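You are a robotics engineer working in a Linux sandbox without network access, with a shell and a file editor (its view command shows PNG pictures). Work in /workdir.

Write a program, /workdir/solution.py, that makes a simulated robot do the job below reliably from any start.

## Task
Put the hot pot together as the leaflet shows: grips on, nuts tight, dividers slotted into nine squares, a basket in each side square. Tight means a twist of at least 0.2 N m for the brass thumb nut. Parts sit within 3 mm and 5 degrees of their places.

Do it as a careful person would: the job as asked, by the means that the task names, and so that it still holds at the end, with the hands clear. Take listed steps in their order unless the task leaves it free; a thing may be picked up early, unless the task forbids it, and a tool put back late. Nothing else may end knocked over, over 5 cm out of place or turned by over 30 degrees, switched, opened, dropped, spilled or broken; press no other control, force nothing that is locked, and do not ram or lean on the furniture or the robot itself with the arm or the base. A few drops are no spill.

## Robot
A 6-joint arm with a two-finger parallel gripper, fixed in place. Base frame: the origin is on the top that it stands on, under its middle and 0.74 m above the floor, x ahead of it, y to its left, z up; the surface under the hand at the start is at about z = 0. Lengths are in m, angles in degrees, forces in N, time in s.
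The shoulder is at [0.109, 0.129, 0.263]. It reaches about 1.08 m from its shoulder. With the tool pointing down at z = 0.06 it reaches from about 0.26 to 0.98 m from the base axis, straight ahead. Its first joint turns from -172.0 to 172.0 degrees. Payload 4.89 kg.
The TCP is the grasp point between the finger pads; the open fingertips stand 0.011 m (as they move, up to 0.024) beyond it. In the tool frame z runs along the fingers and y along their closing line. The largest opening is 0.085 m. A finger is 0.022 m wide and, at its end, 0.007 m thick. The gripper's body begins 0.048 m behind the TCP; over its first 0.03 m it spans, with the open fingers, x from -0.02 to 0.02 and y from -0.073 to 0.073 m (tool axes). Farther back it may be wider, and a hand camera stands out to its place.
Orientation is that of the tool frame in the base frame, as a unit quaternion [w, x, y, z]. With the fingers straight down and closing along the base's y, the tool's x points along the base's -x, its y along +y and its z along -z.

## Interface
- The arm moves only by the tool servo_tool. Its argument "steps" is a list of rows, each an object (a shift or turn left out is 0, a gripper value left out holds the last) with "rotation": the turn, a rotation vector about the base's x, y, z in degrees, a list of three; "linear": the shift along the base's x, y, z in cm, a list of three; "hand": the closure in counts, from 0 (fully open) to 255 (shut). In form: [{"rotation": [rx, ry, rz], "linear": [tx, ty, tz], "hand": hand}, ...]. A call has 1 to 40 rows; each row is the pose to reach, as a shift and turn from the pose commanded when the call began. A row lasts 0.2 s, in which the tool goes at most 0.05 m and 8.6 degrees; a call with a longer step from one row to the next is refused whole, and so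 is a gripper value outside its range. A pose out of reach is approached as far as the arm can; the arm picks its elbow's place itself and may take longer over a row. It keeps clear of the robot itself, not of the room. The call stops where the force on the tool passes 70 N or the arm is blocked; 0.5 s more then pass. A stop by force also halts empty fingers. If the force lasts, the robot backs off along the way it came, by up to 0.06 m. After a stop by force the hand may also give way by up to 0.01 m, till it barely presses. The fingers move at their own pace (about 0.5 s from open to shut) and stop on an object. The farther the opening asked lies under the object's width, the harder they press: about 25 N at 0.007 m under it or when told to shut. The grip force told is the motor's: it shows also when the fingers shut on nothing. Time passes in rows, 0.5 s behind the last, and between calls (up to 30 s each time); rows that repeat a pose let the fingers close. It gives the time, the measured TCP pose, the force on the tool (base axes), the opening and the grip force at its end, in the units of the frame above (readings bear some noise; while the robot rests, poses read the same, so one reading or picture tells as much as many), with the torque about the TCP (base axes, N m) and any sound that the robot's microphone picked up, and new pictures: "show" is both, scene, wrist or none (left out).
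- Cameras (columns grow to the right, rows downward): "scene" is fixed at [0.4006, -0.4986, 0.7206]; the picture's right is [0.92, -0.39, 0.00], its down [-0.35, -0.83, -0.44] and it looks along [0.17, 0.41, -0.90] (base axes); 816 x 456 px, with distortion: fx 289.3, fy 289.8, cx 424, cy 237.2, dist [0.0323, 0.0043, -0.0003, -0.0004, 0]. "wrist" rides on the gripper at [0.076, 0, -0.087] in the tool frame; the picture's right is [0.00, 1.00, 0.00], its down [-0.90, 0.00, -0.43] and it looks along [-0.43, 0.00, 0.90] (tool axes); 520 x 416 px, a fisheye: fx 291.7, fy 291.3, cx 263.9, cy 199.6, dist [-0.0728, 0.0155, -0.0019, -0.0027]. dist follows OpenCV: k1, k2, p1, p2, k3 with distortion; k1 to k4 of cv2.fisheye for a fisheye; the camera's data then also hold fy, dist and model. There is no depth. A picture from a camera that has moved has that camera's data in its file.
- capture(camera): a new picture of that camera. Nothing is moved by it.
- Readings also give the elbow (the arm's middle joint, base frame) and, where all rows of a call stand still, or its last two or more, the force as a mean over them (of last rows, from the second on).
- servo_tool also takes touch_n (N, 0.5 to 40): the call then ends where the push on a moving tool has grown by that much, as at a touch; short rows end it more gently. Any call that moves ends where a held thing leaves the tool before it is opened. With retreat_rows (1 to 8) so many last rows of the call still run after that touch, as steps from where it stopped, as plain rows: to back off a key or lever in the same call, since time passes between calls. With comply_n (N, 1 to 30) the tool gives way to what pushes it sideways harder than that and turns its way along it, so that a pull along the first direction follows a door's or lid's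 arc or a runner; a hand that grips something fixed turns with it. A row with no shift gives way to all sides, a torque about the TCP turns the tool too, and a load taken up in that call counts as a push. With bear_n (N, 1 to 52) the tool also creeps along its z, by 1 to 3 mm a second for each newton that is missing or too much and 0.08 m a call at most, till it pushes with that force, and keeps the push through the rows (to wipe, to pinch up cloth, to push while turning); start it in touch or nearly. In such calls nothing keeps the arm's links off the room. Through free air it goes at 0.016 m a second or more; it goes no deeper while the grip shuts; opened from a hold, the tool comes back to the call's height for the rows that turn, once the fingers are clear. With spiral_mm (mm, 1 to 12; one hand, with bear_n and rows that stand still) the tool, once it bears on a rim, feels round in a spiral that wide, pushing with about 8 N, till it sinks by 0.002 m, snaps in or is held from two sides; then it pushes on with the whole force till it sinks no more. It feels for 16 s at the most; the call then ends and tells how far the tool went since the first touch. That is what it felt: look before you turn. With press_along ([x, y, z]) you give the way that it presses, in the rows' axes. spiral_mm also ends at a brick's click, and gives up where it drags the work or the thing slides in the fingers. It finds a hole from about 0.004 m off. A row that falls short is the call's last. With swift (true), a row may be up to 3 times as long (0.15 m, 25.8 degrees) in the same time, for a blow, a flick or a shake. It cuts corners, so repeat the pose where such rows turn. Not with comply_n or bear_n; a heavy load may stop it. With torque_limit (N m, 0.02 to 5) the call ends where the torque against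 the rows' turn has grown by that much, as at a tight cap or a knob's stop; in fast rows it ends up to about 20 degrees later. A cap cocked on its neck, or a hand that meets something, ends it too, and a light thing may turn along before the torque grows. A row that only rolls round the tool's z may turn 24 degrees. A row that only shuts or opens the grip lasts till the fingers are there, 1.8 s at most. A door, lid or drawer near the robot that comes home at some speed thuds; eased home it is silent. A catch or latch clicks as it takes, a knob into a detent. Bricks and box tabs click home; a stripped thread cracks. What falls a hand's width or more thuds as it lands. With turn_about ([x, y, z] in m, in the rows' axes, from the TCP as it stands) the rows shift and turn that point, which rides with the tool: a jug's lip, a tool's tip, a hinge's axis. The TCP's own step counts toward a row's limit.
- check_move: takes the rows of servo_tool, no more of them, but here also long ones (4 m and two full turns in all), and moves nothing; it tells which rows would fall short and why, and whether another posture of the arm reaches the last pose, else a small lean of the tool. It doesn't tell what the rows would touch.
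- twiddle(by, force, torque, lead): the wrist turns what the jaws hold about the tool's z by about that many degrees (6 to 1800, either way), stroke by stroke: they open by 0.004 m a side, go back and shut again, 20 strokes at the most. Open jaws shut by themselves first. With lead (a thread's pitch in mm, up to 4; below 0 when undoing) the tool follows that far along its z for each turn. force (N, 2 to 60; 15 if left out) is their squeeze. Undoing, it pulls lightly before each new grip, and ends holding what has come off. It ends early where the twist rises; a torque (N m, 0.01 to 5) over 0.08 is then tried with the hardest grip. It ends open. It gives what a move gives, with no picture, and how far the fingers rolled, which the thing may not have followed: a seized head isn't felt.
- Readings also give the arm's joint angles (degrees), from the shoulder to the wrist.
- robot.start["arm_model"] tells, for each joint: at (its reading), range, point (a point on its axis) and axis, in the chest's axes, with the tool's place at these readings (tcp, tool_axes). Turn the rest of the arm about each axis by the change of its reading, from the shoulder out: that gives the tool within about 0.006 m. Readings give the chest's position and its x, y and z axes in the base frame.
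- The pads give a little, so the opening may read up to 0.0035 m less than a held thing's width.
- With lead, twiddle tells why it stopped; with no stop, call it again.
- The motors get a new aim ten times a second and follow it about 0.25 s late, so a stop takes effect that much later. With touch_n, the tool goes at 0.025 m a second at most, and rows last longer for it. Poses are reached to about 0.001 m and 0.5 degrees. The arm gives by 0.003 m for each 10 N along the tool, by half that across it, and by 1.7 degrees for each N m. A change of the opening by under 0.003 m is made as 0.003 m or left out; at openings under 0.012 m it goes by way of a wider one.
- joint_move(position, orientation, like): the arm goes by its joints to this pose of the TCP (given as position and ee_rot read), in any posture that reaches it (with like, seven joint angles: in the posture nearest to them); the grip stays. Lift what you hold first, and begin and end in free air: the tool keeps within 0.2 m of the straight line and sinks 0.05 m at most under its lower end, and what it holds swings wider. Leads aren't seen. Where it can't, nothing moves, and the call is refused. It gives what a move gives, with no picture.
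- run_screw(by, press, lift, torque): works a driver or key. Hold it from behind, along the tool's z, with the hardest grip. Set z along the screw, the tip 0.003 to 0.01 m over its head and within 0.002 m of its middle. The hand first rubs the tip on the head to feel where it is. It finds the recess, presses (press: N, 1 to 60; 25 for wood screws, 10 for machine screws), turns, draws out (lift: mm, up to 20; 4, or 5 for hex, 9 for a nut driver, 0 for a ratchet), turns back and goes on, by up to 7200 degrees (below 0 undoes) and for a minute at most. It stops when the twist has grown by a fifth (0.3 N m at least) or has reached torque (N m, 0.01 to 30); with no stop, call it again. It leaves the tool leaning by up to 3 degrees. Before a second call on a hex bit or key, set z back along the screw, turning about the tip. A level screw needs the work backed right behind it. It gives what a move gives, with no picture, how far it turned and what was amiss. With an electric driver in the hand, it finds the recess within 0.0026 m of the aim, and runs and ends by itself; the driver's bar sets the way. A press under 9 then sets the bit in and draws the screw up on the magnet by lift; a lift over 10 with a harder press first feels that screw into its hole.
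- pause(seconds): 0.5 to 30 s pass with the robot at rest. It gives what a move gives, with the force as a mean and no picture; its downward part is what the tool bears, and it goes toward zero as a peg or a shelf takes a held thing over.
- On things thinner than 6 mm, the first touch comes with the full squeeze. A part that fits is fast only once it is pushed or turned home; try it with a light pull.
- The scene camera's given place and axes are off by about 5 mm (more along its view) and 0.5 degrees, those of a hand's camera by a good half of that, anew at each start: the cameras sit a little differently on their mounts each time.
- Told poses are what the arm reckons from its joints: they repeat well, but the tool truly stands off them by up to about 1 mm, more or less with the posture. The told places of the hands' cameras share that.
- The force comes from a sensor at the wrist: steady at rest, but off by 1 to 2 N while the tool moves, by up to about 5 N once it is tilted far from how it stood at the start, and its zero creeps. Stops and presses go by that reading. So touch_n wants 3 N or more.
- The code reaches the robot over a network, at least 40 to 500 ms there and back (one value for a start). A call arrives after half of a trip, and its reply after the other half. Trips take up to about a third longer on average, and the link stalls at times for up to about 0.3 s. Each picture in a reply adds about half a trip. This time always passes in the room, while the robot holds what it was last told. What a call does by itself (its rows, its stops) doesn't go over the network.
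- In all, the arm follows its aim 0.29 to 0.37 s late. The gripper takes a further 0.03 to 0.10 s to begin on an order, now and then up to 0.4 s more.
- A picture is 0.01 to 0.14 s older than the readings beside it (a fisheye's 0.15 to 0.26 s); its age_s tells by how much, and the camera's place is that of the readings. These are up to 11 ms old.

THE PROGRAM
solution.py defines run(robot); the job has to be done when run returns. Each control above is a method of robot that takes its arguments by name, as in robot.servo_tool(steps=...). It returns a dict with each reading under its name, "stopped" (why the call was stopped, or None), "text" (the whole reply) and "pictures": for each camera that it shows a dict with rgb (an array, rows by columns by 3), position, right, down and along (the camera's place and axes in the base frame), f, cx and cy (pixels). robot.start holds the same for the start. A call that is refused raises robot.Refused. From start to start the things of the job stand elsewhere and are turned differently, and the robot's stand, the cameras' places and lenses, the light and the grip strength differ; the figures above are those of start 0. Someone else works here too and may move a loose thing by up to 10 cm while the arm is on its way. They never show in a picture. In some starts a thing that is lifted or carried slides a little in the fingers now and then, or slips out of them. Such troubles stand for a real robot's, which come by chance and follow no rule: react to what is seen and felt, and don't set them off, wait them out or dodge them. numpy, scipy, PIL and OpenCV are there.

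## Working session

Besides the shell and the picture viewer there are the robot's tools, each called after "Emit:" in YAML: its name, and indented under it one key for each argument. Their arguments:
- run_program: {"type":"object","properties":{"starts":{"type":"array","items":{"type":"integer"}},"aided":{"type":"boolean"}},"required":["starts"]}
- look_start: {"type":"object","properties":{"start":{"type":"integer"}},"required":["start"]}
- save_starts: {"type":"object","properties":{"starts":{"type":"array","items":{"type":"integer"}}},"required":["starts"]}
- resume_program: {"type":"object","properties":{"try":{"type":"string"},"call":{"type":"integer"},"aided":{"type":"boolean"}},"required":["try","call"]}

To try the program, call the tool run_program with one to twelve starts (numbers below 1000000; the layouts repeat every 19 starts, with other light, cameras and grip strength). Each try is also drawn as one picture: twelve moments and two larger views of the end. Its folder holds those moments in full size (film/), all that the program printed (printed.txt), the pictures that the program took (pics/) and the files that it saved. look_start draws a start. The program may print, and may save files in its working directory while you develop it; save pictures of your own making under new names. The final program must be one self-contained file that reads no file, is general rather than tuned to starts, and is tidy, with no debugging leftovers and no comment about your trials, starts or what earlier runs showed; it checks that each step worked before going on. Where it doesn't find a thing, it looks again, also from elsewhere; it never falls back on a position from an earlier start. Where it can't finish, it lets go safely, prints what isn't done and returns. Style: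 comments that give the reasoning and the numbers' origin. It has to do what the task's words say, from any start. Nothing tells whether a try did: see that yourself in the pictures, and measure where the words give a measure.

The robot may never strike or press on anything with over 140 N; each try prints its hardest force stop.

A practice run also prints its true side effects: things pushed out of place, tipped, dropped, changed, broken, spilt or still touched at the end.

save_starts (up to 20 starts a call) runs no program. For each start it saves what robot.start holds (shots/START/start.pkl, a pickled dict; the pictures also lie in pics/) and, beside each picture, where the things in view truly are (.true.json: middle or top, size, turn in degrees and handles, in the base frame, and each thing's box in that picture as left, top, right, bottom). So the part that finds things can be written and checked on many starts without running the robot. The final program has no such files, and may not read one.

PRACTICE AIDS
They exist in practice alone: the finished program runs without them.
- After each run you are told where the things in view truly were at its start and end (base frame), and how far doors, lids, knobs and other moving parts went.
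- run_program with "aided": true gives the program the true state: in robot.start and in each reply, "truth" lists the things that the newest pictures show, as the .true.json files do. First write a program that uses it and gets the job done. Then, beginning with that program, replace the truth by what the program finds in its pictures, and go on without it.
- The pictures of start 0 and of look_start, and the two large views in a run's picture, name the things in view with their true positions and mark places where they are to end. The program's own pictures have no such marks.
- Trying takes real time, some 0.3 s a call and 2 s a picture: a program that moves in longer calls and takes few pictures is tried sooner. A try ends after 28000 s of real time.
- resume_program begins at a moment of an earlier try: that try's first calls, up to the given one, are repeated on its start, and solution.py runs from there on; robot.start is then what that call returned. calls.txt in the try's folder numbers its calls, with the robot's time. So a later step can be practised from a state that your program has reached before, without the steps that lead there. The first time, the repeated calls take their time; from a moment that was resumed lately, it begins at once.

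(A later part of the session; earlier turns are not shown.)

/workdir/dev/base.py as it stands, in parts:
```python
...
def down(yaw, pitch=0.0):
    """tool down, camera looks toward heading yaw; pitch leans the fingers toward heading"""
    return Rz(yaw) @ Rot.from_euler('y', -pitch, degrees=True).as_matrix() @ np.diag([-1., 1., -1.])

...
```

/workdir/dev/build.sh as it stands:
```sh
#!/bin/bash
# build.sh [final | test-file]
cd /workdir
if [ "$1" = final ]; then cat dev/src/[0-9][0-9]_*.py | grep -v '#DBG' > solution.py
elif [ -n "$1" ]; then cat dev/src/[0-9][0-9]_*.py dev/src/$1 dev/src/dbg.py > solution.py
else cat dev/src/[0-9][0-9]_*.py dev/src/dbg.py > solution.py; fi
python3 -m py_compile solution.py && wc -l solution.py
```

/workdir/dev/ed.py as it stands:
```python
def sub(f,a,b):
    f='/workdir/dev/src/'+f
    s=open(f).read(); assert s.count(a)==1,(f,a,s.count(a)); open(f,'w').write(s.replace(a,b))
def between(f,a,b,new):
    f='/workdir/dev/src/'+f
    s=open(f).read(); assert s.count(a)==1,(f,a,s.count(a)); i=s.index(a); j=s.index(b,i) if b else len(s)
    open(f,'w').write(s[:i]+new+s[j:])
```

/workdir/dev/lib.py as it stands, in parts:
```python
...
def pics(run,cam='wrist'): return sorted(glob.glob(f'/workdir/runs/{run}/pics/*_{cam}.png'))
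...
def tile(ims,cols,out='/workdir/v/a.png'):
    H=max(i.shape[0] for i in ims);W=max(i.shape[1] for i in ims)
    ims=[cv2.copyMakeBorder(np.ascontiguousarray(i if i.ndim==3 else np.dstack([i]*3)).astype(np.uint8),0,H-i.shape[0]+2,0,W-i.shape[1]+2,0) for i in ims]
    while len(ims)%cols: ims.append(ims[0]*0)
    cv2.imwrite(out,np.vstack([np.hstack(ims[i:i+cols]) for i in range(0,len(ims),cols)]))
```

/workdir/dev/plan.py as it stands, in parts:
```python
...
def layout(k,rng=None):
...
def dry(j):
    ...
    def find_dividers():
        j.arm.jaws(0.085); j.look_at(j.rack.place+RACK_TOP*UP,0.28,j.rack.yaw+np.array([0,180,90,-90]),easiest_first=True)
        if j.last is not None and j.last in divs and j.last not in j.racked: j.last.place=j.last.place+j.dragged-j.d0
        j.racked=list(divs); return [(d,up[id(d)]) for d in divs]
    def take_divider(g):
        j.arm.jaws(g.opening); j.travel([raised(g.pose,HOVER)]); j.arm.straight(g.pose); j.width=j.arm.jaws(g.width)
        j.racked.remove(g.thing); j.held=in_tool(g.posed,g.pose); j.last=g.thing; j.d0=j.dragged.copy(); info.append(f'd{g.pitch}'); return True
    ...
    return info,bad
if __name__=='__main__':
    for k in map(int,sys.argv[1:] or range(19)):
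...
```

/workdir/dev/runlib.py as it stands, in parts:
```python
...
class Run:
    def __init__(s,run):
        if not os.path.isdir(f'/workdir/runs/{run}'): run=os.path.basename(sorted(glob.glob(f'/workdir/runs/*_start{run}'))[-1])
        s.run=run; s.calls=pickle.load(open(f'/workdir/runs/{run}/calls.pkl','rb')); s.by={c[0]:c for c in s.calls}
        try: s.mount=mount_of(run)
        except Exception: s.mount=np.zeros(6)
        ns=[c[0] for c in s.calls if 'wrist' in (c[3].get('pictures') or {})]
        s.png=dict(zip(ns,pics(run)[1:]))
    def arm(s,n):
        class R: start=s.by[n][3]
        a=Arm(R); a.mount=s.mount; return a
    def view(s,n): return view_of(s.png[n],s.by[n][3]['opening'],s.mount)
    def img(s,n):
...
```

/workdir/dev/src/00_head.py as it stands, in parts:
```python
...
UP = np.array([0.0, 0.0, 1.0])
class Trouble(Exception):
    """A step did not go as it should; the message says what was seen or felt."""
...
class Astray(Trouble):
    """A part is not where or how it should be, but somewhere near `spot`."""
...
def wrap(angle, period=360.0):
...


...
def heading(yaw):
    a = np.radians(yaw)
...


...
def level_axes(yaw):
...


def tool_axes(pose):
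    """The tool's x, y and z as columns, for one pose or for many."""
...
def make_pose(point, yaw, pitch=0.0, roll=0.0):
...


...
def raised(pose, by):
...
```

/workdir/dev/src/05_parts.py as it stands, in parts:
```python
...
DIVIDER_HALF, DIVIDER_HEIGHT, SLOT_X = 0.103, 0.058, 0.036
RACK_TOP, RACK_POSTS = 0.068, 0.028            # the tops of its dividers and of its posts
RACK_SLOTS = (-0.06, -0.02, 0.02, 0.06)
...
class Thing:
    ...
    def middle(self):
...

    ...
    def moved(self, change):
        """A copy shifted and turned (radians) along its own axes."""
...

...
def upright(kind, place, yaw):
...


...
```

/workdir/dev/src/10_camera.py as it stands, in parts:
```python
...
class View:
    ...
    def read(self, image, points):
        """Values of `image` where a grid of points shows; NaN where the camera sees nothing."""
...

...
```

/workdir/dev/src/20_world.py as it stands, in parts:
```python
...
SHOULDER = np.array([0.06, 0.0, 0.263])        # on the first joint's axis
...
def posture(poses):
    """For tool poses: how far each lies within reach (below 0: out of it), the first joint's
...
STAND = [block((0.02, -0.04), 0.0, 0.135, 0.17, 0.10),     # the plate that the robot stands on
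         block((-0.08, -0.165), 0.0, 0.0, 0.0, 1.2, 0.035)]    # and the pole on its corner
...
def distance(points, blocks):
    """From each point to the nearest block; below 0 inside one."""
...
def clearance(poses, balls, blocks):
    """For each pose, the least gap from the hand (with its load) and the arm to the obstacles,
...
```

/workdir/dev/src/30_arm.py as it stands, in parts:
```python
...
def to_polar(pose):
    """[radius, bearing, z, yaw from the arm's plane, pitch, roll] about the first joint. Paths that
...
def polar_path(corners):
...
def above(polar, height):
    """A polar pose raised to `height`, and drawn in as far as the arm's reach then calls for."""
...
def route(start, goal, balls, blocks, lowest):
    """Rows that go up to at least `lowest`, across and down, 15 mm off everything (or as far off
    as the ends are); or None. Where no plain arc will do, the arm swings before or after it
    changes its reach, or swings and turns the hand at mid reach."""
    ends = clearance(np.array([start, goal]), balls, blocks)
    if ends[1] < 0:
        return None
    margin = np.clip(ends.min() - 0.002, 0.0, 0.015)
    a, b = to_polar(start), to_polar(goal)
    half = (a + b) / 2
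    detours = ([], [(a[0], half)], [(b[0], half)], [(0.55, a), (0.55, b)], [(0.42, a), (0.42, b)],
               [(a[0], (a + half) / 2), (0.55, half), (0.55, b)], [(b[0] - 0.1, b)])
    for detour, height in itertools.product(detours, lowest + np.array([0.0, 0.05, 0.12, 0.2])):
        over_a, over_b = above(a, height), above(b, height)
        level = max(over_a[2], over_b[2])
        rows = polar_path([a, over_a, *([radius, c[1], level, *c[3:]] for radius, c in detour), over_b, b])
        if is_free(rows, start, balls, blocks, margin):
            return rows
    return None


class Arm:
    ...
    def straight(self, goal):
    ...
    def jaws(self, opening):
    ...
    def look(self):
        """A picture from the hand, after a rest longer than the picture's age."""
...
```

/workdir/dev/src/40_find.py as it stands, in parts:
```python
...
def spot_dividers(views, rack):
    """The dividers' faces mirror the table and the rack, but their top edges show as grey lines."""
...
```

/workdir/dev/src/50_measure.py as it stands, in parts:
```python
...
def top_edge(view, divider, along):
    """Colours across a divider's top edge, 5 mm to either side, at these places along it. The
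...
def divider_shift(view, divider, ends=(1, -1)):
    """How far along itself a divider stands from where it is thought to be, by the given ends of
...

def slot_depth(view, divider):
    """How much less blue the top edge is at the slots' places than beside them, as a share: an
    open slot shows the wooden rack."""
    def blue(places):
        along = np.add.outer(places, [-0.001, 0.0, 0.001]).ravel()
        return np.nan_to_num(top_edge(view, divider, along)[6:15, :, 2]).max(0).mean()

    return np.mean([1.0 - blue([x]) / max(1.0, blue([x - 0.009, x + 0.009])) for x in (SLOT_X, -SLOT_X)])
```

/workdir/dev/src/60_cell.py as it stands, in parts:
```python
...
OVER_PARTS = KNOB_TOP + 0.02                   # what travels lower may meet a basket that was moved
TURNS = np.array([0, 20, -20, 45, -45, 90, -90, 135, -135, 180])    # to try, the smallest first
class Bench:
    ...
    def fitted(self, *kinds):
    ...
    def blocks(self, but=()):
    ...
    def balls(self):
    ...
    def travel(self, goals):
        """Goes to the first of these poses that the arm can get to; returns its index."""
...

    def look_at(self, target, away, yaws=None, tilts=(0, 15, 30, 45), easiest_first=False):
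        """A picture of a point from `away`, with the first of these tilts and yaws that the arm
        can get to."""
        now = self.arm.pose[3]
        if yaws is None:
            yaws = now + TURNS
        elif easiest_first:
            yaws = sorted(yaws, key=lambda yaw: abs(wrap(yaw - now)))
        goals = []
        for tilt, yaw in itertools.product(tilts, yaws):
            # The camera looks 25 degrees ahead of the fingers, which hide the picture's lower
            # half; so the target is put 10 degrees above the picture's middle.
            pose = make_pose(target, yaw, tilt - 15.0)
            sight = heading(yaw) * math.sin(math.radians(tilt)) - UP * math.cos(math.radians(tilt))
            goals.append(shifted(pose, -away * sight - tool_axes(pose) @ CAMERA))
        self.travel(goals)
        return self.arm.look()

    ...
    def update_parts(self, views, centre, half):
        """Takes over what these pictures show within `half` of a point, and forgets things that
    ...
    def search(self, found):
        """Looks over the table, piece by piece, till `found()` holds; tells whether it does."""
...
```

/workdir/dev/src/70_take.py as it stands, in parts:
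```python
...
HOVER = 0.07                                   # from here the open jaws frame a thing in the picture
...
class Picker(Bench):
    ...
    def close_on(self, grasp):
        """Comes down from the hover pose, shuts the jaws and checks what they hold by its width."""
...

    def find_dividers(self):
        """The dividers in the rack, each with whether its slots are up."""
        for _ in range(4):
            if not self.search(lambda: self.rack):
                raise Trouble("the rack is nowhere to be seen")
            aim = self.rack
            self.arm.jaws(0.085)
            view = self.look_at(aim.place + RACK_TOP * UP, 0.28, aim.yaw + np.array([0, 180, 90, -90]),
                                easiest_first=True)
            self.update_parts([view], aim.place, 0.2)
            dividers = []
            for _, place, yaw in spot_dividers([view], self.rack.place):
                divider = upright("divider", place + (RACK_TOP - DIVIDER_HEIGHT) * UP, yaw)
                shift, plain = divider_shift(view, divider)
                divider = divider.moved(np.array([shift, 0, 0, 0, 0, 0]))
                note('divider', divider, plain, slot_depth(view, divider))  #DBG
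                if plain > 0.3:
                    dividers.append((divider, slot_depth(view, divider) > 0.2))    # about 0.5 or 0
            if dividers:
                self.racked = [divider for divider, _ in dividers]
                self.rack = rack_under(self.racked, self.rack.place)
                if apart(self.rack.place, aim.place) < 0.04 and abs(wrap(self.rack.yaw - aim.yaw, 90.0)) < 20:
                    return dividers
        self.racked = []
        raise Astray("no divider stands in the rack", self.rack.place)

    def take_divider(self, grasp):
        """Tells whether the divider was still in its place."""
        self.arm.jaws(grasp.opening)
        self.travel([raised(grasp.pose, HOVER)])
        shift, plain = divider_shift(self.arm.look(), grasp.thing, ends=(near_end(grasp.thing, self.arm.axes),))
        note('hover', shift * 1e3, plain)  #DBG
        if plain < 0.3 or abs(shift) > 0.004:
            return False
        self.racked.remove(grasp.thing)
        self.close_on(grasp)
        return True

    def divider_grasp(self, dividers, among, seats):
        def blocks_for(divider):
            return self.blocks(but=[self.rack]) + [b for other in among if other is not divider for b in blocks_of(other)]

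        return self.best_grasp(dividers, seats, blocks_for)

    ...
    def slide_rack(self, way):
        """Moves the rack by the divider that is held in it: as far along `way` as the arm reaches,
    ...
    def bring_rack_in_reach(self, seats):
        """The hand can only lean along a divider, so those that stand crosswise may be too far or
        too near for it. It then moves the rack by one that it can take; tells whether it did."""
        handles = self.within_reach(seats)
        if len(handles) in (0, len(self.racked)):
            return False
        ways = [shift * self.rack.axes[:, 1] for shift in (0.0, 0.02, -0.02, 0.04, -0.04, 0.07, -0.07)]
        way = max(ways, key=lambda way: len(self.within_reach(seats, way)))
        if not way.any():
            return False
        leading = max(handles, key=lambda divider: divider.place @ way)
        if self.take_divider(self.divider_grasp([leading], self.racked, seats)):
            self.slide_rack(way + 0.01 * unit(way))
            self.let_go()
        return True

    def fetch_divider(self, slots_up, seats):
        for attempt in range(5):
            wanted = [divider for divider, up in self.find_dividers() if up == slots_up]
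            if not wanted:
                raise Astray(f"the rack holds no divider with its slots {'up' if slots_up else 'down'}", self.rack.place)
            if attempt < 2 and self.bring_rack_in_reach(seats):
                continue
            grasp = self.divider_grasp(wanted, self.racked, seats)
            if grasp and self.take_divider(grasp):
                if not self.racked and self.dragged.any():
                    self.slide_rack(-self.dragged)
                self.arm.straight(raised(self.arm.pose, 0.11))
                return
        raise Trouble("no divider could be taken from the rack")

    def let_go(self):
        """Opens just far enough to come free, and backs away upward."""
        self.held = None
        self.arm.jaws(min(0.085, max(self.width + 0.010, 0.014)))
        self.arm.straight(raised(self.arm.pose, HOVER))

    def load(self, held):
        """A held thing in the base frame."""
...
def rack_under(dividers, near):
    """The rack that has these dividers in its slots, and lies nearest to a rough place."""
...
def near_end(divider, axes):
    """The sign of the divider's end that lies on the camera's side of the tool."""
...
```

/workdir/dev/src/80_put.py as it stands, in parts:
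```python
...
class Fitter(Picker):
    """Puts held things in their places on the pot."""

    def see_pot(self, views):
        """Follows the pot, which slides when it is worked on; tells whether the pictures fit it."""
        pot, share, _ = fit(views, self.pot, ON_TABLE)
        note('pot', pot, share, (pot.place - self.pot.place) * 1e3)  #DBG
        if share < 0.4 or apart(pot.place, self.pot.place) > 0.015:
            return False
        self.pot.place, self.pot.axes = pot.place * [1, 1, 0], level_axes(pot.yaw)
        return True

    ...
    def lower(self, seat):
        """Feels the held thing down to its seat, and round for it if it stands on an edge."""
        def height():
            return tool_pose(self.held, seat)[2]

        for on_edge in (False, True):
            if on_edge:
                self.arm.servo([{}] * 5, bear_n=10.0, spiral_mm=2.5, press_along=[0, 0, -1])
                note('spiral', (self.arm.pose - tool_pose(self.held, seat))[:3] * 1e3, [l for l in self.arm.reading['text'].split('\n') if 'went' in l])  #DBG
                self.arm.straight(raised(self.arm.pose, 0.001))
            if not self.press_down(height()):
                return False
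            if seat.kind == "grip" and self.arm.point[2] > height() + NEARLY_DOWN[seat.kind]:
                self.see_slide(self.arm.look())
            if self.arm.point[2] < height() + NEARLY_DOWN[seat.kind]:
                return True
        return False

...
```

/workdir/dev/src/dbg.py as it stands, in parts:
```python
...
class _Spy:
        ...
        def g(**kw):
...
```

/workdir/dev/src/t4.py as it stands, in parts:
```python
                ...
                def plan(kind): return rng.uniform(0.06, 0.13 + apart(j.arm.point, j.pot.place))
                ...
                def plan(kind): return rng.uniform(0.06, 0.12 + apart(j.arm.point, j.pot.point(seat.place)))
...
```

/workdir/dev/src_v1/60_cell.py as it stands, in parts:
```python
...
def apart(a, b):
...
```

View /workdir/v/a.png

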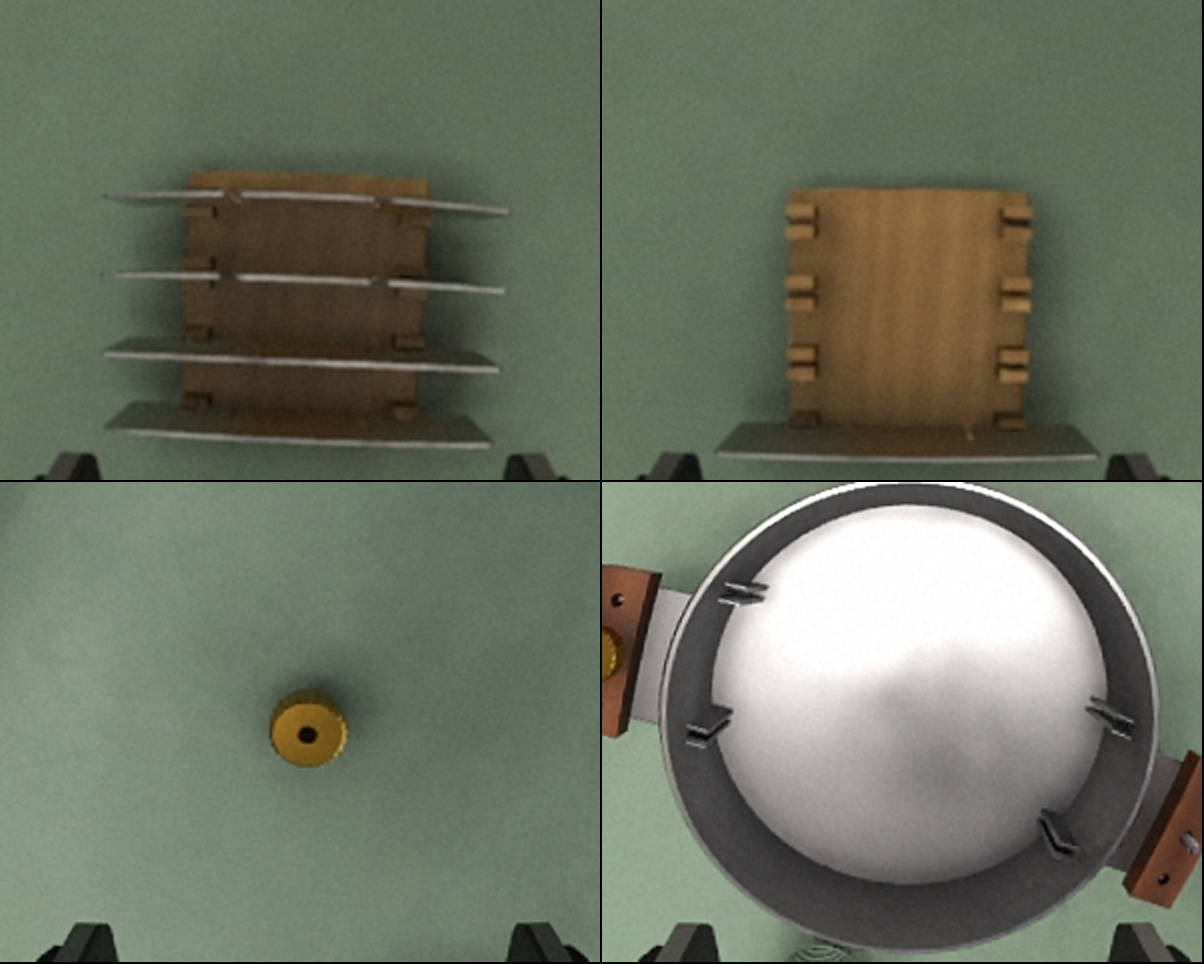

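```bash
cd /workdir; ls runs/023_start38/pics | wc -l; ls runs/023_start38/pics | sed -n '1,6p;$p'; ls runs/023_start38/pics/*wrist.png | wc -l;  python3 - <<'E'
exec(open('/workdir/dev/runlib.py').read())
q=Run('023_start38'); print(len([c for c in q.calls if 'wrist' in (c[3].get('pictures') or {})]))
print([os.path.basename(p)[:3] for p in pics('023_start38')][::8])
E
sed -i 's|^        s.png=dict(zip(ns,pics(run)\[1:\]))|        at={tuple(np.round(json.load(open(p[:-4]+".json"))["position"],5))+(round(json.load(open(p[:-4]+".json")).get("age_s",0),3),):p for p in pics(run)}\n        key=lambda d:tuple(np.round(d["position"],5))+(round(d.get("age_s",0),3),)\n        s.png=dict(zip(ns,pics(run)[1:])) if len(pics(run))==len(ns)+1 else {n:at[key(s.by[n][3]["pictures"]["wrist"])] for n in ns if key(s.by[n][3]["pictures"]["wrist"]) in at}|' dev/runlib.py; python3 - <<'E'
exec(open('/workdir/dev/runlib.py').read())
q=Run('023_start38'); print(len(q.png),list(q.png)[:80])
E
```

```text
308
000_scene.json
000_scene.png
000_wrist.json
000_wrist.png
003_scene.json
003_scene.png
994_wrist.png
152
151
['000', '030', '071', '093', '103', '132', '167', '233', '251', '295', '352', '420', '492', '565', '641', '715', '786', '858', '931']
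151 [6, 8, 10, 12, 15, 17, 19, 22, 24, 26, 28, 31, 33, 36, 50, 52, 54, 57, 59, 61, 63, 65, 67, 69, 72, 74, 77, 84, 87, 95, 97, 100, 102, 105, 112, 115, 123, 125, 128, 130, 133, 140, 143, 169, 172, 174, 177, 184, 191, 193, 195, 197, 199, 201, 204, 206, 208, 234, 236, 238, 240, 243, 245, 247, 249, 252, 256, 259, 261, 264, 271, 274, 301, 304, 313, 327, 330, 339, 354, 357]
```

```bash
cd /workdir; python3 - <<'E'
exec(open('/workdir/dev/runlib.py').read())
q=Run('023_start38')
for n in (6,8,100,301,304,327):
    print(n,os.path.basename(q.png[n]),json.load(open(q.png[n][:-4]+'.json'))['position'],q.by[n][3]['pictures']['wrist']['position'])
print([os.path.basename(p)[:-10] for p in pics('023_start38')][:30])
E
```

```text
6 007_wrist.png [0.6517, -0.3039, 0.4863] [ 0.6517 -0.3039  0.4863]
8 010_wrist.png [0.5742, -0.2294, 0.4863] [ 0.5742 -0.2294  0.4863]
100 1032_wrist.png [0.6987, -0.2424, 0.256] [ 0.5825 -0.3745  0.3108]
301 298_wrist.png [0.2277, -0.6716, 0.1909] [ 0.8813 -0.2108  0.3478]
304 303_wrist.png [0.6057, -0.3694, 0.3111] [ 0.8097 -0.15    0.2457]
327 308_wrist.png [0.2006, -0.5919, 0.3301] [ 0.8608 -0.2004  0.3471]
['000', '007', '010', '013', '016', '020', '023', '026', '030', '033', '036', '039', '043', '046', '050', '068', '071', '073', '078', '080', '083', '085', '088', '090', '093', '096', '099', '1003', '1016', '1018']
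```

```bash
cd /workdir; sed -i "s|^def pics(run,cam='wrist'): .*|def pics(run,cam='wrist'): return sorted(glob.glob(f'/workdir/runs/{run}/pics/*_{cam}.png'),key=lambda p:int(os.path.basename(p).split('_')[0]))|" dev/lib.py; python3 - <<'E'
exec(open('/workdir/dev/runlib.py').read())
q=Run('023_start38')
ims=[cv2.resize(q.img(n)[20:320,110:410],None,fx=2,fy=2,interpolation=cv2.INTER_CUBIC) for n in (301,304,330,378)]
tile(ims,2)
E
```

```text
(no output)
```

View /workdir/v/a.png

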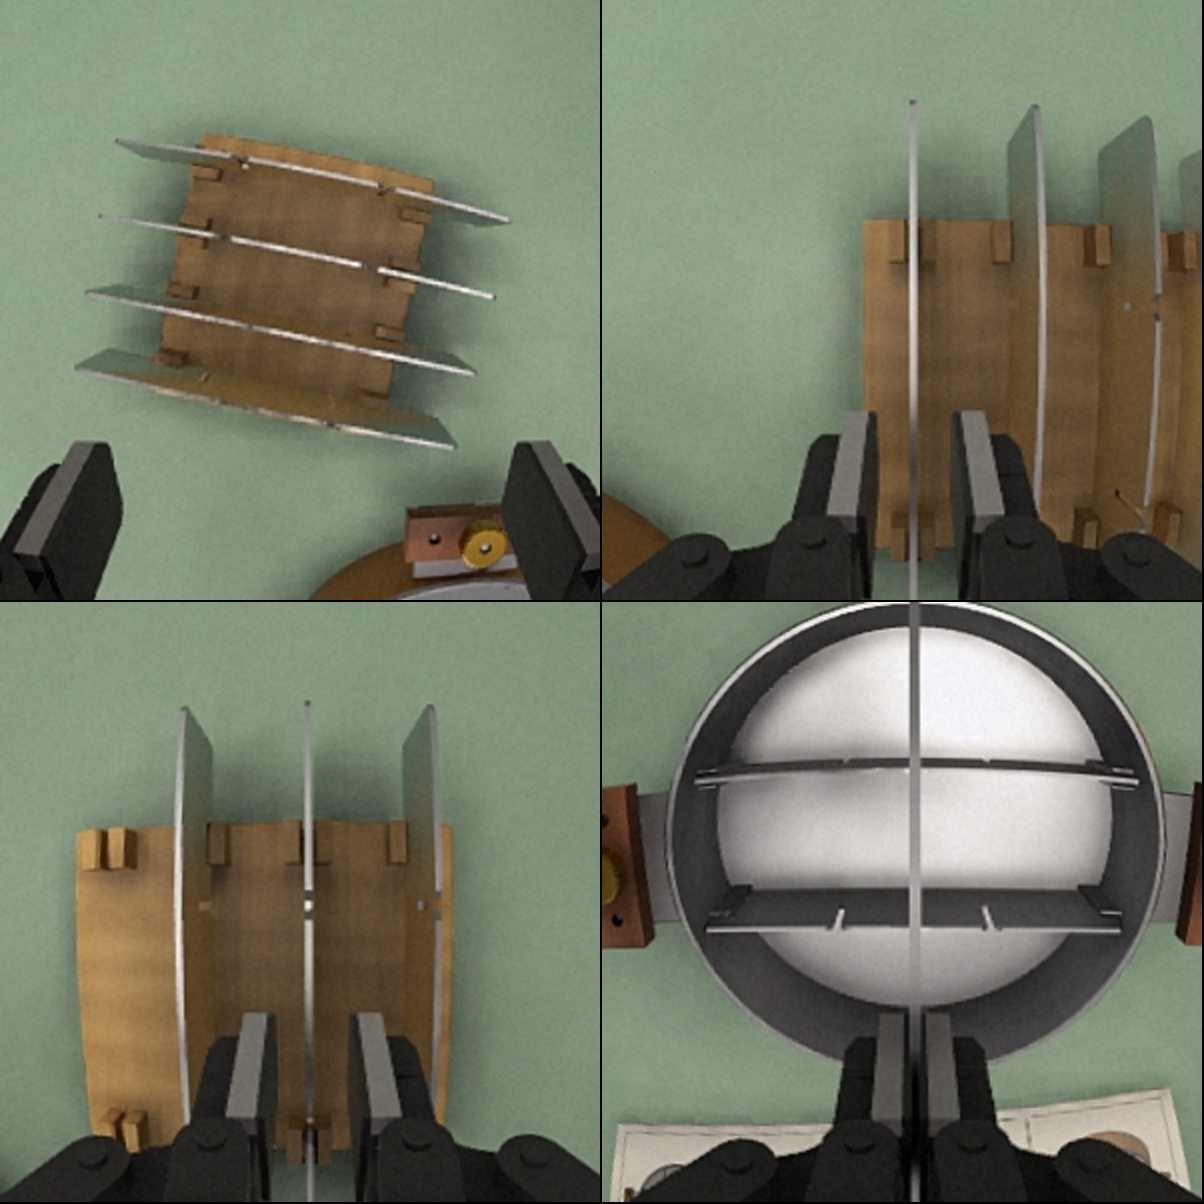

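```bash
cd /workdir; cat > dev/t_slot.py <<'E'
exec(open('/workdir/dev/runlib.py').read())
def gap(view, divider, end):
    along = end * SLOT_X + np.arange(-0.012, 0.0121, 0.0005)
    band = np.nan_to_num(top_edge(view, divider, along)[6:15, :, 2]).max(0)
    band = np.convolve(band, np.ones(3) / 3, "valid")
    return 1.0 - band[13:-13].min() / max(1.0, min(band[:8].mean(), band[-8:].mean())),band
def at_top(view, divider, end):
    d=divider.moved(np.array([0,0,0.003,0,0,0])); return gap(view,d,end)
out=[]
for d in sorted(glob.glob('/workdir/runs/0*_start*')):
    b=os.path.basename(d)
    if int(b[:3])<18 or not os.path.exists(d+'/calls.pkl'): continue
    L=open(d+'/log.txt').read().split('\n'); r=None; depth={}
    for i,l in enumerate(L):
        m=re.match(r'\[(\d+) .*\] divider divider\[([-\d.]+),([-\d.]+),.* yaw ([-\d.]+).*\] (\S+) (\S+)',l)
        if m: depth[m[2],m[3]]=float(m[6])
        m=re.match(r'\[(\d+) .*\] grasp divider\[([-\d.]+),([-\d.]+),10.0 yaw ([-\d.]+)',l)
        if m and 'hover' in L[i-1]:
            r=r or Run(b); n=int(L[i-1][1:].split()[0]); t=upright('divider',[float(m[2])/1e3,float(m[3])/1e3,0.01],float(m[4]))
            v=r.view(n); e=near_end(t,r.arm(n).axes)
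            out.append((depth[m[2],m[3]],gap(v,t,e)[0],at_top(v,t,e)[0],b,n))
for up in (0,1):
    o=[x for x in out if (x[0]>0.33)==up]
    for c in (1,2):
        a=np.array([x[c] for x in o]); print(up,c,len(o),np.percentile(a,[0,2,10,50,90,98,100]), o[a.argmin() if up else a.argmax()])
E
python3 dev/t_slot.py
```

```text
0 1 37 [-0.2155 -0.1275 -0.0699 -0.0248  0.0086  0.0163  0.0193] (0.0233, np.float64(0.019274025367720826), np.float64(0.018978688074257732), '021_start44', 101)
0 2 37 [-0.2229 -0.134  -0.0727 -0.0248  0.0033  0.0163  0.019 ] (0.0233, np.float64(0.019274025367720826), np.float64(0.018978688074257732), '021_start44', 101)
1 1 47 [0.4525 0.5022 0.5789 0.6429 0.6801 0.7017 0.7076] (0.5658, np.float64(0.45246781819342885), np.float64(0.4516587711508089), '020_start18', 186)
1 2 47 [0.4517 0.5062 0.5781 0.6374 0.6798 0.7033 0.7066] (0.5658, np.float64(0.45246781819342885), np.float64(0.4516587711508089), '020_start18', 186)
```

```bash
cd /workdir; cat > /tmp/e.py <<'E'
exec(open('/workdir/dev/ed.py').read())
between('50_measure.py','def slot_depth',None,'''def slots_up(view, divider, ends=(1, -1)):
    """Whether the top edge is broken at the slots towards these ends. An open slot shows the wooden
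    rack, and has under half of the steel's blue; a mere reflection seldom takes a quarter."""
    def dip(end):
        along = end * SLOT_X + np.arange(-0.012, 0.0121, 0.0005)
        blue = np.convolve(np.nan_to_num(top_edge(view, divider, along)[6:15, :, 2]).max(0), np.ones(3) / 3, "valid")
        return 1.0 - blue[13:-13].min() / max(1.0, min(blue[:8].mean(), blue[-8:].mean()))

    note('dip', [dip(end) for end in ends])  #DBG
    return np.mean([dip(end) for end in ends]) > 0.3


''')
sub('60_cell.py','''    def look_at(self, target, away, yaws=None, tilts=(0, 15, 30, 45), easiest_first=False):
        """A picture of a point from `away`, with the first of these tilts and yaws that the arm
        can get to."""
        now = self.arm.pose[3]
        if yaws is None:
            yaws = now + TURNS
        elif easiest_first:
            yaws = sorted(yaws, key=lambda yaw: abs(wrap(yaw - now)))
        goals = []
        for tilt, yaw in itertools.product(tilts, yaws):
            # The camera looks 25 degrees ahead of the fingers, which hide the picture's lower
            # half; so the target is put 10 degrees above the picture's middle.
            pose = make_pose(target, yaw, tilt - 15.0)
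''','''    def look_at(self, target, away, yaws=None, tilts=(0, 15, 30, 45), high=10.0):
        """A picture of a point from `away`, with the first of these tilts and yaws that the arm
        can get to. The camera looks 25 degrees ahead of the fingers, which hide the picture's
        lower half; so the target is put `high` degrees above the picture's middle."""
        goals = []
        for tilt, yaw in itertools.product(tilts, self.arm.pose[3] + TURNS if yaws is None else yaws):
            pose = make_pose(target, yaw, tilt + high - 25.0)
''')
between('70_take.py','    def find_dividers','    def divider_grasp','''    def find_dividers(self):
        """The dividers in the rack, each with whether its slots seem to be up. The look is repeated
        from another side till it is squarely on the rack and has all their ends in sight."""
        for attempt in range(4):
            if not self.search(lambda: self.rack):
                raise Trouble("the rack is nowhere to be seen")
            aim = self.rack
            yaws = sorted(aim.yaw + np.arange(0.0, 360.0, 90.0), key=lambda yaw: abs(wrap(yaw - self.arm.pose[3])))
            self.arm.jaws(0.085)
            view = self.look_at(aim.place + RACK_TOP * UP, 0.28, np.roll(yaws, -min(attempt, 1)), high=15.0)
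            self.update_parts([view], aim.place, 0.2)
            lines, self.racked = spot_dividers([view], self.rack.place), []
            for _, place, yaw in lines:
                divider = upright("divider", place + (RACK_TOP - DIVIDER_HEIGHT) * UP, yaw)
                shift, plain = divider_shift(view, divider)
                note('divider', divider.moved(np.array([shift, 0, 0, 0, 0, 0])), plain)  #DBG
                if plain > 0.3:
                    self.racked.append(divider.moved(np.array([shift, 0, 0, 0, 0, 0])))
            if self.racked:
                self.rack = rack_under(self.racked, self.rack.place)
                square = apart(self.rack.place, aim.place) < 0.04 and abs(wrap(self.rack.yaw - aim.yaw, 90.0)) < 20
                if attempt == 3 or (square and len(self.racked) == len(lines)):
                    return [(divider, slots_up(view, divider)) for divider in self.racked]
        raise Astray("no divider stands in the rack", self.rack.place)

    def hover_over(self, grasp):
        """Looks at a divider from just above. Tells whether its slots are up, or None if it is not
        in its place any more."""
        self.arm.jaws(grasp.opening)
        self.travel([raised(grasp.pose, HOVER)])
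        view, ends = self.arm.look(), (near_end(grasp.thing, self.arm.axes),)
        shift, plain = divider_shift(view, grasp.thing, ends)
        note('hover', shift * 1e3, plain)  #DBG
        return slots_up(view, grasp.thing, ends) if plain > 0.3 and abs(shift) < 0.004 else None

    def take_divider(self, grasp):
        self.racked.remove(grasp.thing)
        self.close_on(grasp)

''')
sub('70_take.py','''        if self.take_divider(self.divider_grasp([leading], self.racked, seats)):
''','''        grasp = self.divider_grasp([leading], self.racked, seats)
        if self.hover_over(grasp) is not None:
            self.take_divider(grasp)
''')
between('70_take.py','    def fetch_divider','    def let_go','''    def fetch_divider(self, up, seats):
        """Picks up a divider that has its slots up, or down. The look from close by decides that.
        Before the last one is lifted out, it takes the rack back to its place."""
        other_way = []
        for attempt in range(6):
            dividers = [(divider, seems_up) for divider, seems_up in self.find_dividers()
                        if all(apart(divider.place, place) > 0.01 for place in other_way)]
            if not dividers:
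                raise Astray(f"the rack holds no divider with its slots {'up' if up else 'down'}", self.rack.place)
            if attempt < 2 and not other_way and self.bring_rack_in_reach(seats):
                continue
            likely = [divider for divider, seems_up in dividers if seems_up == up]
            grasp = self.divider_grasp(likely or [divider for divider, _ in dividers], self.racked, seats)
            is_up = self.hover_over(grasp) if grasp else None
            if is_up == up:
                self.take_divider(grasp)
                if len(self.fitted("divider")) == 3 and self.dragged.any():
                    self.slide_rack(-self.dragged)
                self.arm.straight(raised(self.arm.pose, 0.11))
                return
            if is_up is not None:
                other_way.append(grasp.thing.place)
        raise Trouble("no divider could be taken from the rack")

''')
sub('80_put.py','''        for on_edge in (False, True):
            if on_edge:
''','''        for on_edge in (False, True) if self.spirals_left else (False,):
            if on_edge:
                self.spirals_left -= 1
''')
sub('80_put.py','''    """Puts held things in their places on the pot."""
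''','''    """Puts held things in their places on the pot."""
    spirals_left = 9               # feeling round may drag the pot by 5 mm, and it has to stay within 5 cm
''')
sub('30_arm.py','''    detours = ([], [(a[0], half)], [(b[0], half)], [(0.55, a), (0.55, b)], [(0.42, a), (0.42, b)],
               [(a[0], (a + half) / 2), (0.55, half), (0.55, b)], [(b[0] - 0.1, b)])
''','''    detours = ([], [(a[0], half)], [(b[0], half)], *([(radius, a), (radius, b)] for radius in (0.55, 0.75, 0.42)),
               [(a[0], (a + half) / 2), (0.55, half), (0.55, b)], [(b[0] - 0.1, b)])
''')
E
python3 /tmp/e.py && dev/build.sh
cat > /tmp/t.py <<'E'
exec(open('/workdir/dev/runlib.py').read())
dips=[]
def note(k,d): dips.append(d)
out=[]
for d in sorted(glob.glob('/workdir/runs/0*_start*')):
    b=os.path.basename(d)
    if int(b[:3])<18 or not os.path.exists(d+'/calls.pkl'): continue
    r=None;V={}
    for l in open(d+'/log.txt'):
        m=re.match(r'\[(\d+) .*\] divider divider\[([-\d.]+),([-\d.]+),.* yaw ([-\d.]+).*\] (\S+) (\S+)',l)
        if m and float(m[5])>0.3:
            r=r or Run(b); n=int(m[1]); V[n]=V.get(n) or r.view(n)
            slots_up(V[n],upright('divider',[float(m[2])/1e3,float(m[3])/1e3,0.01],float(m[4]))); out.append((float(m[6])>0.33,np.mean(dips[-1]),min(dips[-1])))
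a=np.array(out)
for up in (0,1):
    for c in (1,2): print(up,c,np.percentile(a[a[:,0]==up,c],[0,1,5,50,95,99,100]))
E
python3 /tmp/t.py
```

```text
2408 solution.py
0 1 [-0.1494 -0.0801 -0.0534 -0.0026  0.0466  0.0867  0.217 ]
0 2 [-0.2207 -0.1498 -0.1001 -0.0217  0.0262  0.0486  0.0801]
1 1 [0.3526 0.4365 0.4748 0.6104 0.7097 0.725  0.7424]
1 2 [0.2145 0.3694 0.4005 0.5793 0.691  0.7178 0.7212]
```

```bash
cd /workdir; python3 - <<'E'
s=open('dev/plan.py').read()
s=s.replace("j.rack.yaw+np.array([0,180,90,-90]),easiest_first=True)","sorted(j.rack.yaw+np.arange(0,360,90.),key=lambda y:abs(wrap(y-j.arm.pose[3]))),high=15.0)")
s=s.replace("""    def take_divider(g):
        j.arm.jaws(g.opening); j.travel([raised(g.pose,HOVER)]); j.arm.straight""","""    def hover_over(g):
        j.arm.jaws(g.opening); j.travel([raised(g.pose,HOVER)]); return up[id(g.thing)]
    j.hover_over=hover_over
    def take_divider(g):
        j.arm.straight""")
s=s.replace("if __name__=='__main__':","""def mixed(seed):
    rng=np.random.default_rng(seed)
    while True:
        a,b=rng.integers(0,19,2); j,o=layout(a),layout(b); turn=j.room[1].yaw-o.room[1].yaw
        R=level_axes(turn); n=heading(j.room[1].yaw)
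        c=j.pot.place+n*((j.room[1].place-j.pot.place)@n-(o.room[1].place-o.pot.place)@heading(o.room[1].yaw))+heading(j.room[1].yaw+90)*rng.uniform(-.03,.03)
        f=lambda t,s=0.0,y=0.0:upright(t.kind,c+R@(t.place-o.pot.place)+[*rng.uniform(-s,s,2),0],t.yaw+turn+rng.uniform(-y,y))
        j.pot,j.room[0],j.rack,j.parts=f(o.pot),f(o.room[0]),f(o.rack,0.01,10),[f(p,0.01,180) for p in o.parts]
        j.racked=[j.rack.moved(np.array([0,y,0.01,0,0,0])) for y in RACK_SLOTS]
        for d in j.racked: d.kind='divider'
        j.racked.sort(key=lambda d:-apart(d.place,j.pot.place))
        if all(0.28<apart(p.place,SHOULDER)<1.05 and distance(p.place,STAND)>0.06 for p in j.parts) and 0.29<apart(j.rack.place,SHOULDER)<0.95 and distance(j.rack.place,STAND)>0.12: return j,(a,b)
if __name__=='__main__' and sys.argv[1:2]==['mix']:
    for k in range(int(sys.argv[2]),int(sys.argv[3])):
        j,ab=mixed(k); info,bad=dry(j)
        if bad: print(k,[int(x) for x in ab],' '.join(info),bad,flush=True)
elif __name__=='__main__':""")
open('dev/plan.py','w').write(s)
E
python3 dev/plan.py | grep -v '\[\]'; (python3 dev/plan.py mix 0 75 > /tmp/m1.txt 2>&1 & python3 dev/plan.py mix 75 150 > /tmp/m2.txt 2>&1; wait); cat /tmp/m1.txt /tmp/m2.txt | cut -c1-330
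```

```text
6 0 -30 0 -30 d-20 d-20 d-20 d-20 0 -15 -30 -30 662 ['basket: the arm has no free way there @[57, 63]'] 2
3 [11, 11] -30 0 15 d-20 d-20 d-20 d-20 0 0 0 -15 ['grip: no grasp [(array([ 0.87, -0.37]), 0.9)] @[54]']
4 [13, 17] 0 0 -15 d-20 d-20 d-20 d-20 0 0 0 -30 ['grip: no grasp [(array([ 0.36, -0.98]), 1.03)] @[54]']
14 [2, 15] 0 0 -15 d-20 d-20 d-20 d-20 0 0 0 -30 ['grip: no grasp [(array([ 1.02, -0.42]), 1.04)] @[54]']
18 [6, 11] -15 -30e 0 d-20 d-20 d-20 d-20 0 0 -15 -15 ['nut: no grasp [(array([ 0.28, -0.93]), 0.96)] @[54]']
22 [10, 15] -15 -15 -15 d-20 d-20 d-20 d-20 0 0 0 -30 ['grip: no grasp [(array([ 1.02, -0.42]), 1.05)] @[54]']
26 [7, 11] 0 -45 d-20 d-20 d-20 d-20 0 0 -15 -45 ['grip: no grasp [(array([0.02, 0.95]), 0.95), (array([0.13, 0.91]), 0.91)] @[54]', 'grip: no grasp [(array([0.02, 0.95]), 0.95), (array([0.13, 0.91]), 0.91)] @[54]']
27 [1, 11] -15 30e 0 d-20 d-20 d-20 d-20 0 0 -15 -30 ['nut: no grasp [(array([ 0.28, -0.96]), 0.98)] @[54]']
39 [18, 9] 0 0 0 d-20 d-20 d-20 d-20 0 0 -15 30 ['nut: no grasp [(array([ 0.39, -0.98]), 1.03)] @[54]']
49 [2, 3] 0 0 -15 d-20 d-20 d-20 d-20 0 0 0 -30 ['grip: no grasp [(array([ 0.95, -0.48]), 1.01)] @[54]']
62 [13, 17] 0 0 -15 d-20 d-20 d-20 d-20 0 0 0 -30 ['grip: no grasp [(array([ 0.36, -0.98]), 1.02)] @[54]']
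67 [11, 15] 0 0 -15 d-20 d-20 d-20 d-20 0 0 0 -30 ['grip: no grasp [(array([ 1.02, -0.42]), 1.05)] @[54]']
69 [1, 11] 0 d-20 d-20 d-20 d-20 0 0 -15 -30 ['grip: no grasp [(array([ 0.48, -0.93]), 1.02), (array([ 0.35, -0.9 ]), 0.94)] @[54]', 'grip: no grasp [(array([ 0.48, -0.93]), 1.02), (array([ 0.35, -0.9 ]), 0.94)] @[54]', 'nut: no grasp [(array([ 0.27, -0.98]), 1.0)] @[54]']
72 [18, 15] 0 -15 -15 d-20 d-20 d-20 d-20 0 0 0 -30 ['grip: no grasp [(array([ 0.42, -0.98]), 1.05)] @[54]']
76 [10, 15] 0 0 15 d-20 d-20 d-20 d-20 0 0 0 -15 ['grip: no grasp [(array([ 0.98, -0.39]), 1.0)] @[54]']
81 [13, 3] 0 -15 -15 d-20 d-20 d-20 d-20 0 0 0 -30 ['grip: no grasp [(array([ 0.34, -1.01]), 1.05)] @[54]']
88 [6, 4] 0 0 -15 0 d-20 d-20 d-20 d-20 0 -15 -45 -45 ['basket: the arm has no free way there @[57, 63]']
89 [3, 17] 0 0 -15 d-20 d-20 d-20 d-20 0 0 0 -30 ['grip: no grasp [(array([ 0.37, -0.98]), 1.03)] @[54]']
98 [2, 6] 0 0 -30 d-20 d-20 d-20 d-20 0 0 -15 -30 ['grip: no grasp [(array([ 0.93, -0.25]), 0.9)] @[54]']
99 [18, 9] 0 -45 0 d-20 d-20 d-20 d-20 0 0 -15 -45 ['nut: no grasp [(array([ 0.38, -0.98]), 1.03)] @[54]']
104 [13, 15] 0 0 0 d-20 d-20 d-20 d-20 0 0 0 -30 ['grip: no grasp [(array([ 0.43, -0.96]), 1.02)] @[54]']
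110 [11, 17] 0 0 -15 d-20 d-20 d-20 d-20 0 0 0 -30 ['grip: no grasp [(array([ 0.97, -0.47]), 1.02)] @[54]']
113 [13, 18] 15 15 -15 -30 d-20 d-20 d-20 d-20 0 0 0 0 ['grip: the arm has no free way there @[57, 63]']
114 [9, 9] 0 0 0 d-20 d-20 d-20 d-20 0 0 -15 -30 ['nut: no grasp [(array([ 0.95, -0.5 ]), 1.02)] @[54]']
125 [13, 9] 0 -15 0 d-20 d-20 d-20 d-20 0 0 -15 -45 ['nut: no grasp [(array([ 0.39, -0.98]), 1.04)] @[54]']
126 [13, 17] 0 0 -15 d-20 d-20 d-20 d-20 0 0 0 -30 ['grip: no grasp [(array([ 0.36, -1.  ]), 1.05)] @[54]']
129 [8, 15] 0 -15 -15 d-20 d-20 d-20 d-20 0 0 0 -30 ['grip: no grasp [(array([ 1.  , -0.41]), 1.03)] @[54]']
132 [15, 10] 0 0 0 -30 d-20 d-20 d-20 d-20 0 0 0 0 ['basket: the arm has no free way there @[57, 63]', 'basket: the arm has no free way there @[57, 63]']
134 [6, 17] 0 0 -15 d-20 d-20 d-20 d-20 0 0 0 -30 ['grip: no grasp [(array([ 0.37, -1.  ]), 1.05)] @[54]']
139 [11, 10] 0 0 0 d-20 d-20 d-20 d-20 0 0 -15 -30 ['nut: no grasp [(array([ 1.02, -0.4 ]), 1.04)] @[54]']
140 [11, 12] 0 -15 0 -15 d-20 d-20 d-20 d-20 0 0 0 -45 ['basket: the arm has no free way there @[57, 63]']
141 [5, 2] -15 -30e 0 -15 d-20 d-20 d-20 d-20 0 0 -45 -45 ['basket: the arm has no free way there @[57, 63]']
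147 [1, 18] 30e 0 d-20 d-20 d-20 d-20 0 0 0 -15 ['grip: no grasp [(array([ 0.08, -1.01]), 1.01)] @[54]', 'nut: no grasp [(array([ 0.4 , -0.99]), 1.05)] @[54]']
```

```bash
cd /workdir; cat > /tmp/t.py <<'E'
exec(open('/workdir/dev/plan.py').read().split("if __name__")[0])
for j in (layout(6),mixed(88)[0],mixed(113)[0],mixed(132)[0],mixed(141)[0]):
  tr=j.travel
  def travel(goals):
    try: return tr(goals)
    except NoWay:
        a,b=j.arm.pose,np.array(goals)[0]; balls=j.balls()
        print('held',j.held and j.held.kind,to_polar(a),to_polar(b),clearance(np.array([a,b]),balls,j.blocks()),posture(np.array([a,b]))[0])
        hang = max((balls[:, 3] - balls[:, :3] @ tool_axes(pose)[2]).max() for pose in (a,b))
        A,B=to_polar(a),to_polar(b); h=OVER_PARTS+hang+0.05
        oa,ob=above(A,h),above(B,h); lv=max(oa[2],ob[2])
        rows=polar_path([A,oa,[.75,A[1],lv,*A[3:]],[.75,B[1],lv,*B[3:]],ob,B]); c=clearance(rows,balls,j.blocks()); 
        t=np.c_[np.array([to_polar(r) for r in rows]),c,clearance(rows,balls,[]),posture(rows)[0]].round(3); print(t[c<0.015][::3])
        raise
  j.travel=travel
  dry(j)
E
python3 /tmp/t.py
```

```text
held None [  0.9432 -72.02     0.2214  27.02    15.       0.    ] [  1.     -70.1237   0.1736 160.1237 -30.       0.    ] [0.1044 0.0415] [0.0045 0.0001]
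[[  0.778 -70.124   0.22  160.124 -30.      0.     -1.     -1.     -0.003]
 [  0.901 -70.124   0.212 160.124 -30.      0.     -1.     -1.     -0.001]]
held None [  0.9262 -68.6173   0.196   25.3062  30.       0.    ] [  1.0324 -65.527    0.1718 157.2158 -45.       0.    ] [0.1218 0.0413] [0.0796 0.0024]
[[  0.767 -65.527   0.205 157.216 -45.      0.     -1.     -1.     -0.001]]
held None [   0.923   -90.0696    0.2263 -142.8485  -15.        0.    ] [  0.9595 -88.196    0.0996  -9.7221  15.       0.    ] [0.115  0.0385] [0.0171 0.0106]
[[   0.753  -90.07     0.226 -142.848  -15.       0.       0.009    0.009    0.076]]
held None [   0.6342  -88.9445    0.2263 -179.0286  -15.        0.    ] [   0.6851  -88.8724    0.1751 -179.1008    0.        0.    ] [0.0157 0.0217] [0.0043 0.0004]
[[   0.649  -88.945    0.226 -179.029  -15.       0.       0.012    0.012    0.004]
 [   0.75   -88.943    0.226 -179.03   -14.758    0.      -1.      -1.      -0.   ]
 [   0.729  -88.872    0.222 -179.101    0.       0.      -1.      -1.      -0.001]]
held None [   0.6342  -88.9445    0.2263 -179.0286  -15.        0.    ] [   0.6851  -88.8724    0.1751 -179.1008    0.        0.    ] [0.0157 0.0217] [0.0043 0.0004]
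[[   0.649  -88.945    0.226 -179.029  -15.       0.       0.012    0.012    0.004]
 [   0.75   -88.943    0.226 -179.03   -14.758    0.      -1.      -1.      -0.   ]
 [   0.729  -88.872    0.222 -179.101    0.       0.      -1.      -1.      -0.001]]
held None [  0.9195 -38.6691   0.196   26.5884  30.       0.    ] [  1.0246 -35.4247   0.1718 158.344  -45.       0.    ] [0.1218 0.0411] [0.0851 0.0003]
[[  0.762 -35.425   0.205 158.344 -45.      0.     -1.     -1.     -0.003]
 [  0.886 -35.425   0.205 158.344 -45.      0.     -1.     -1.     -0.001]]
```

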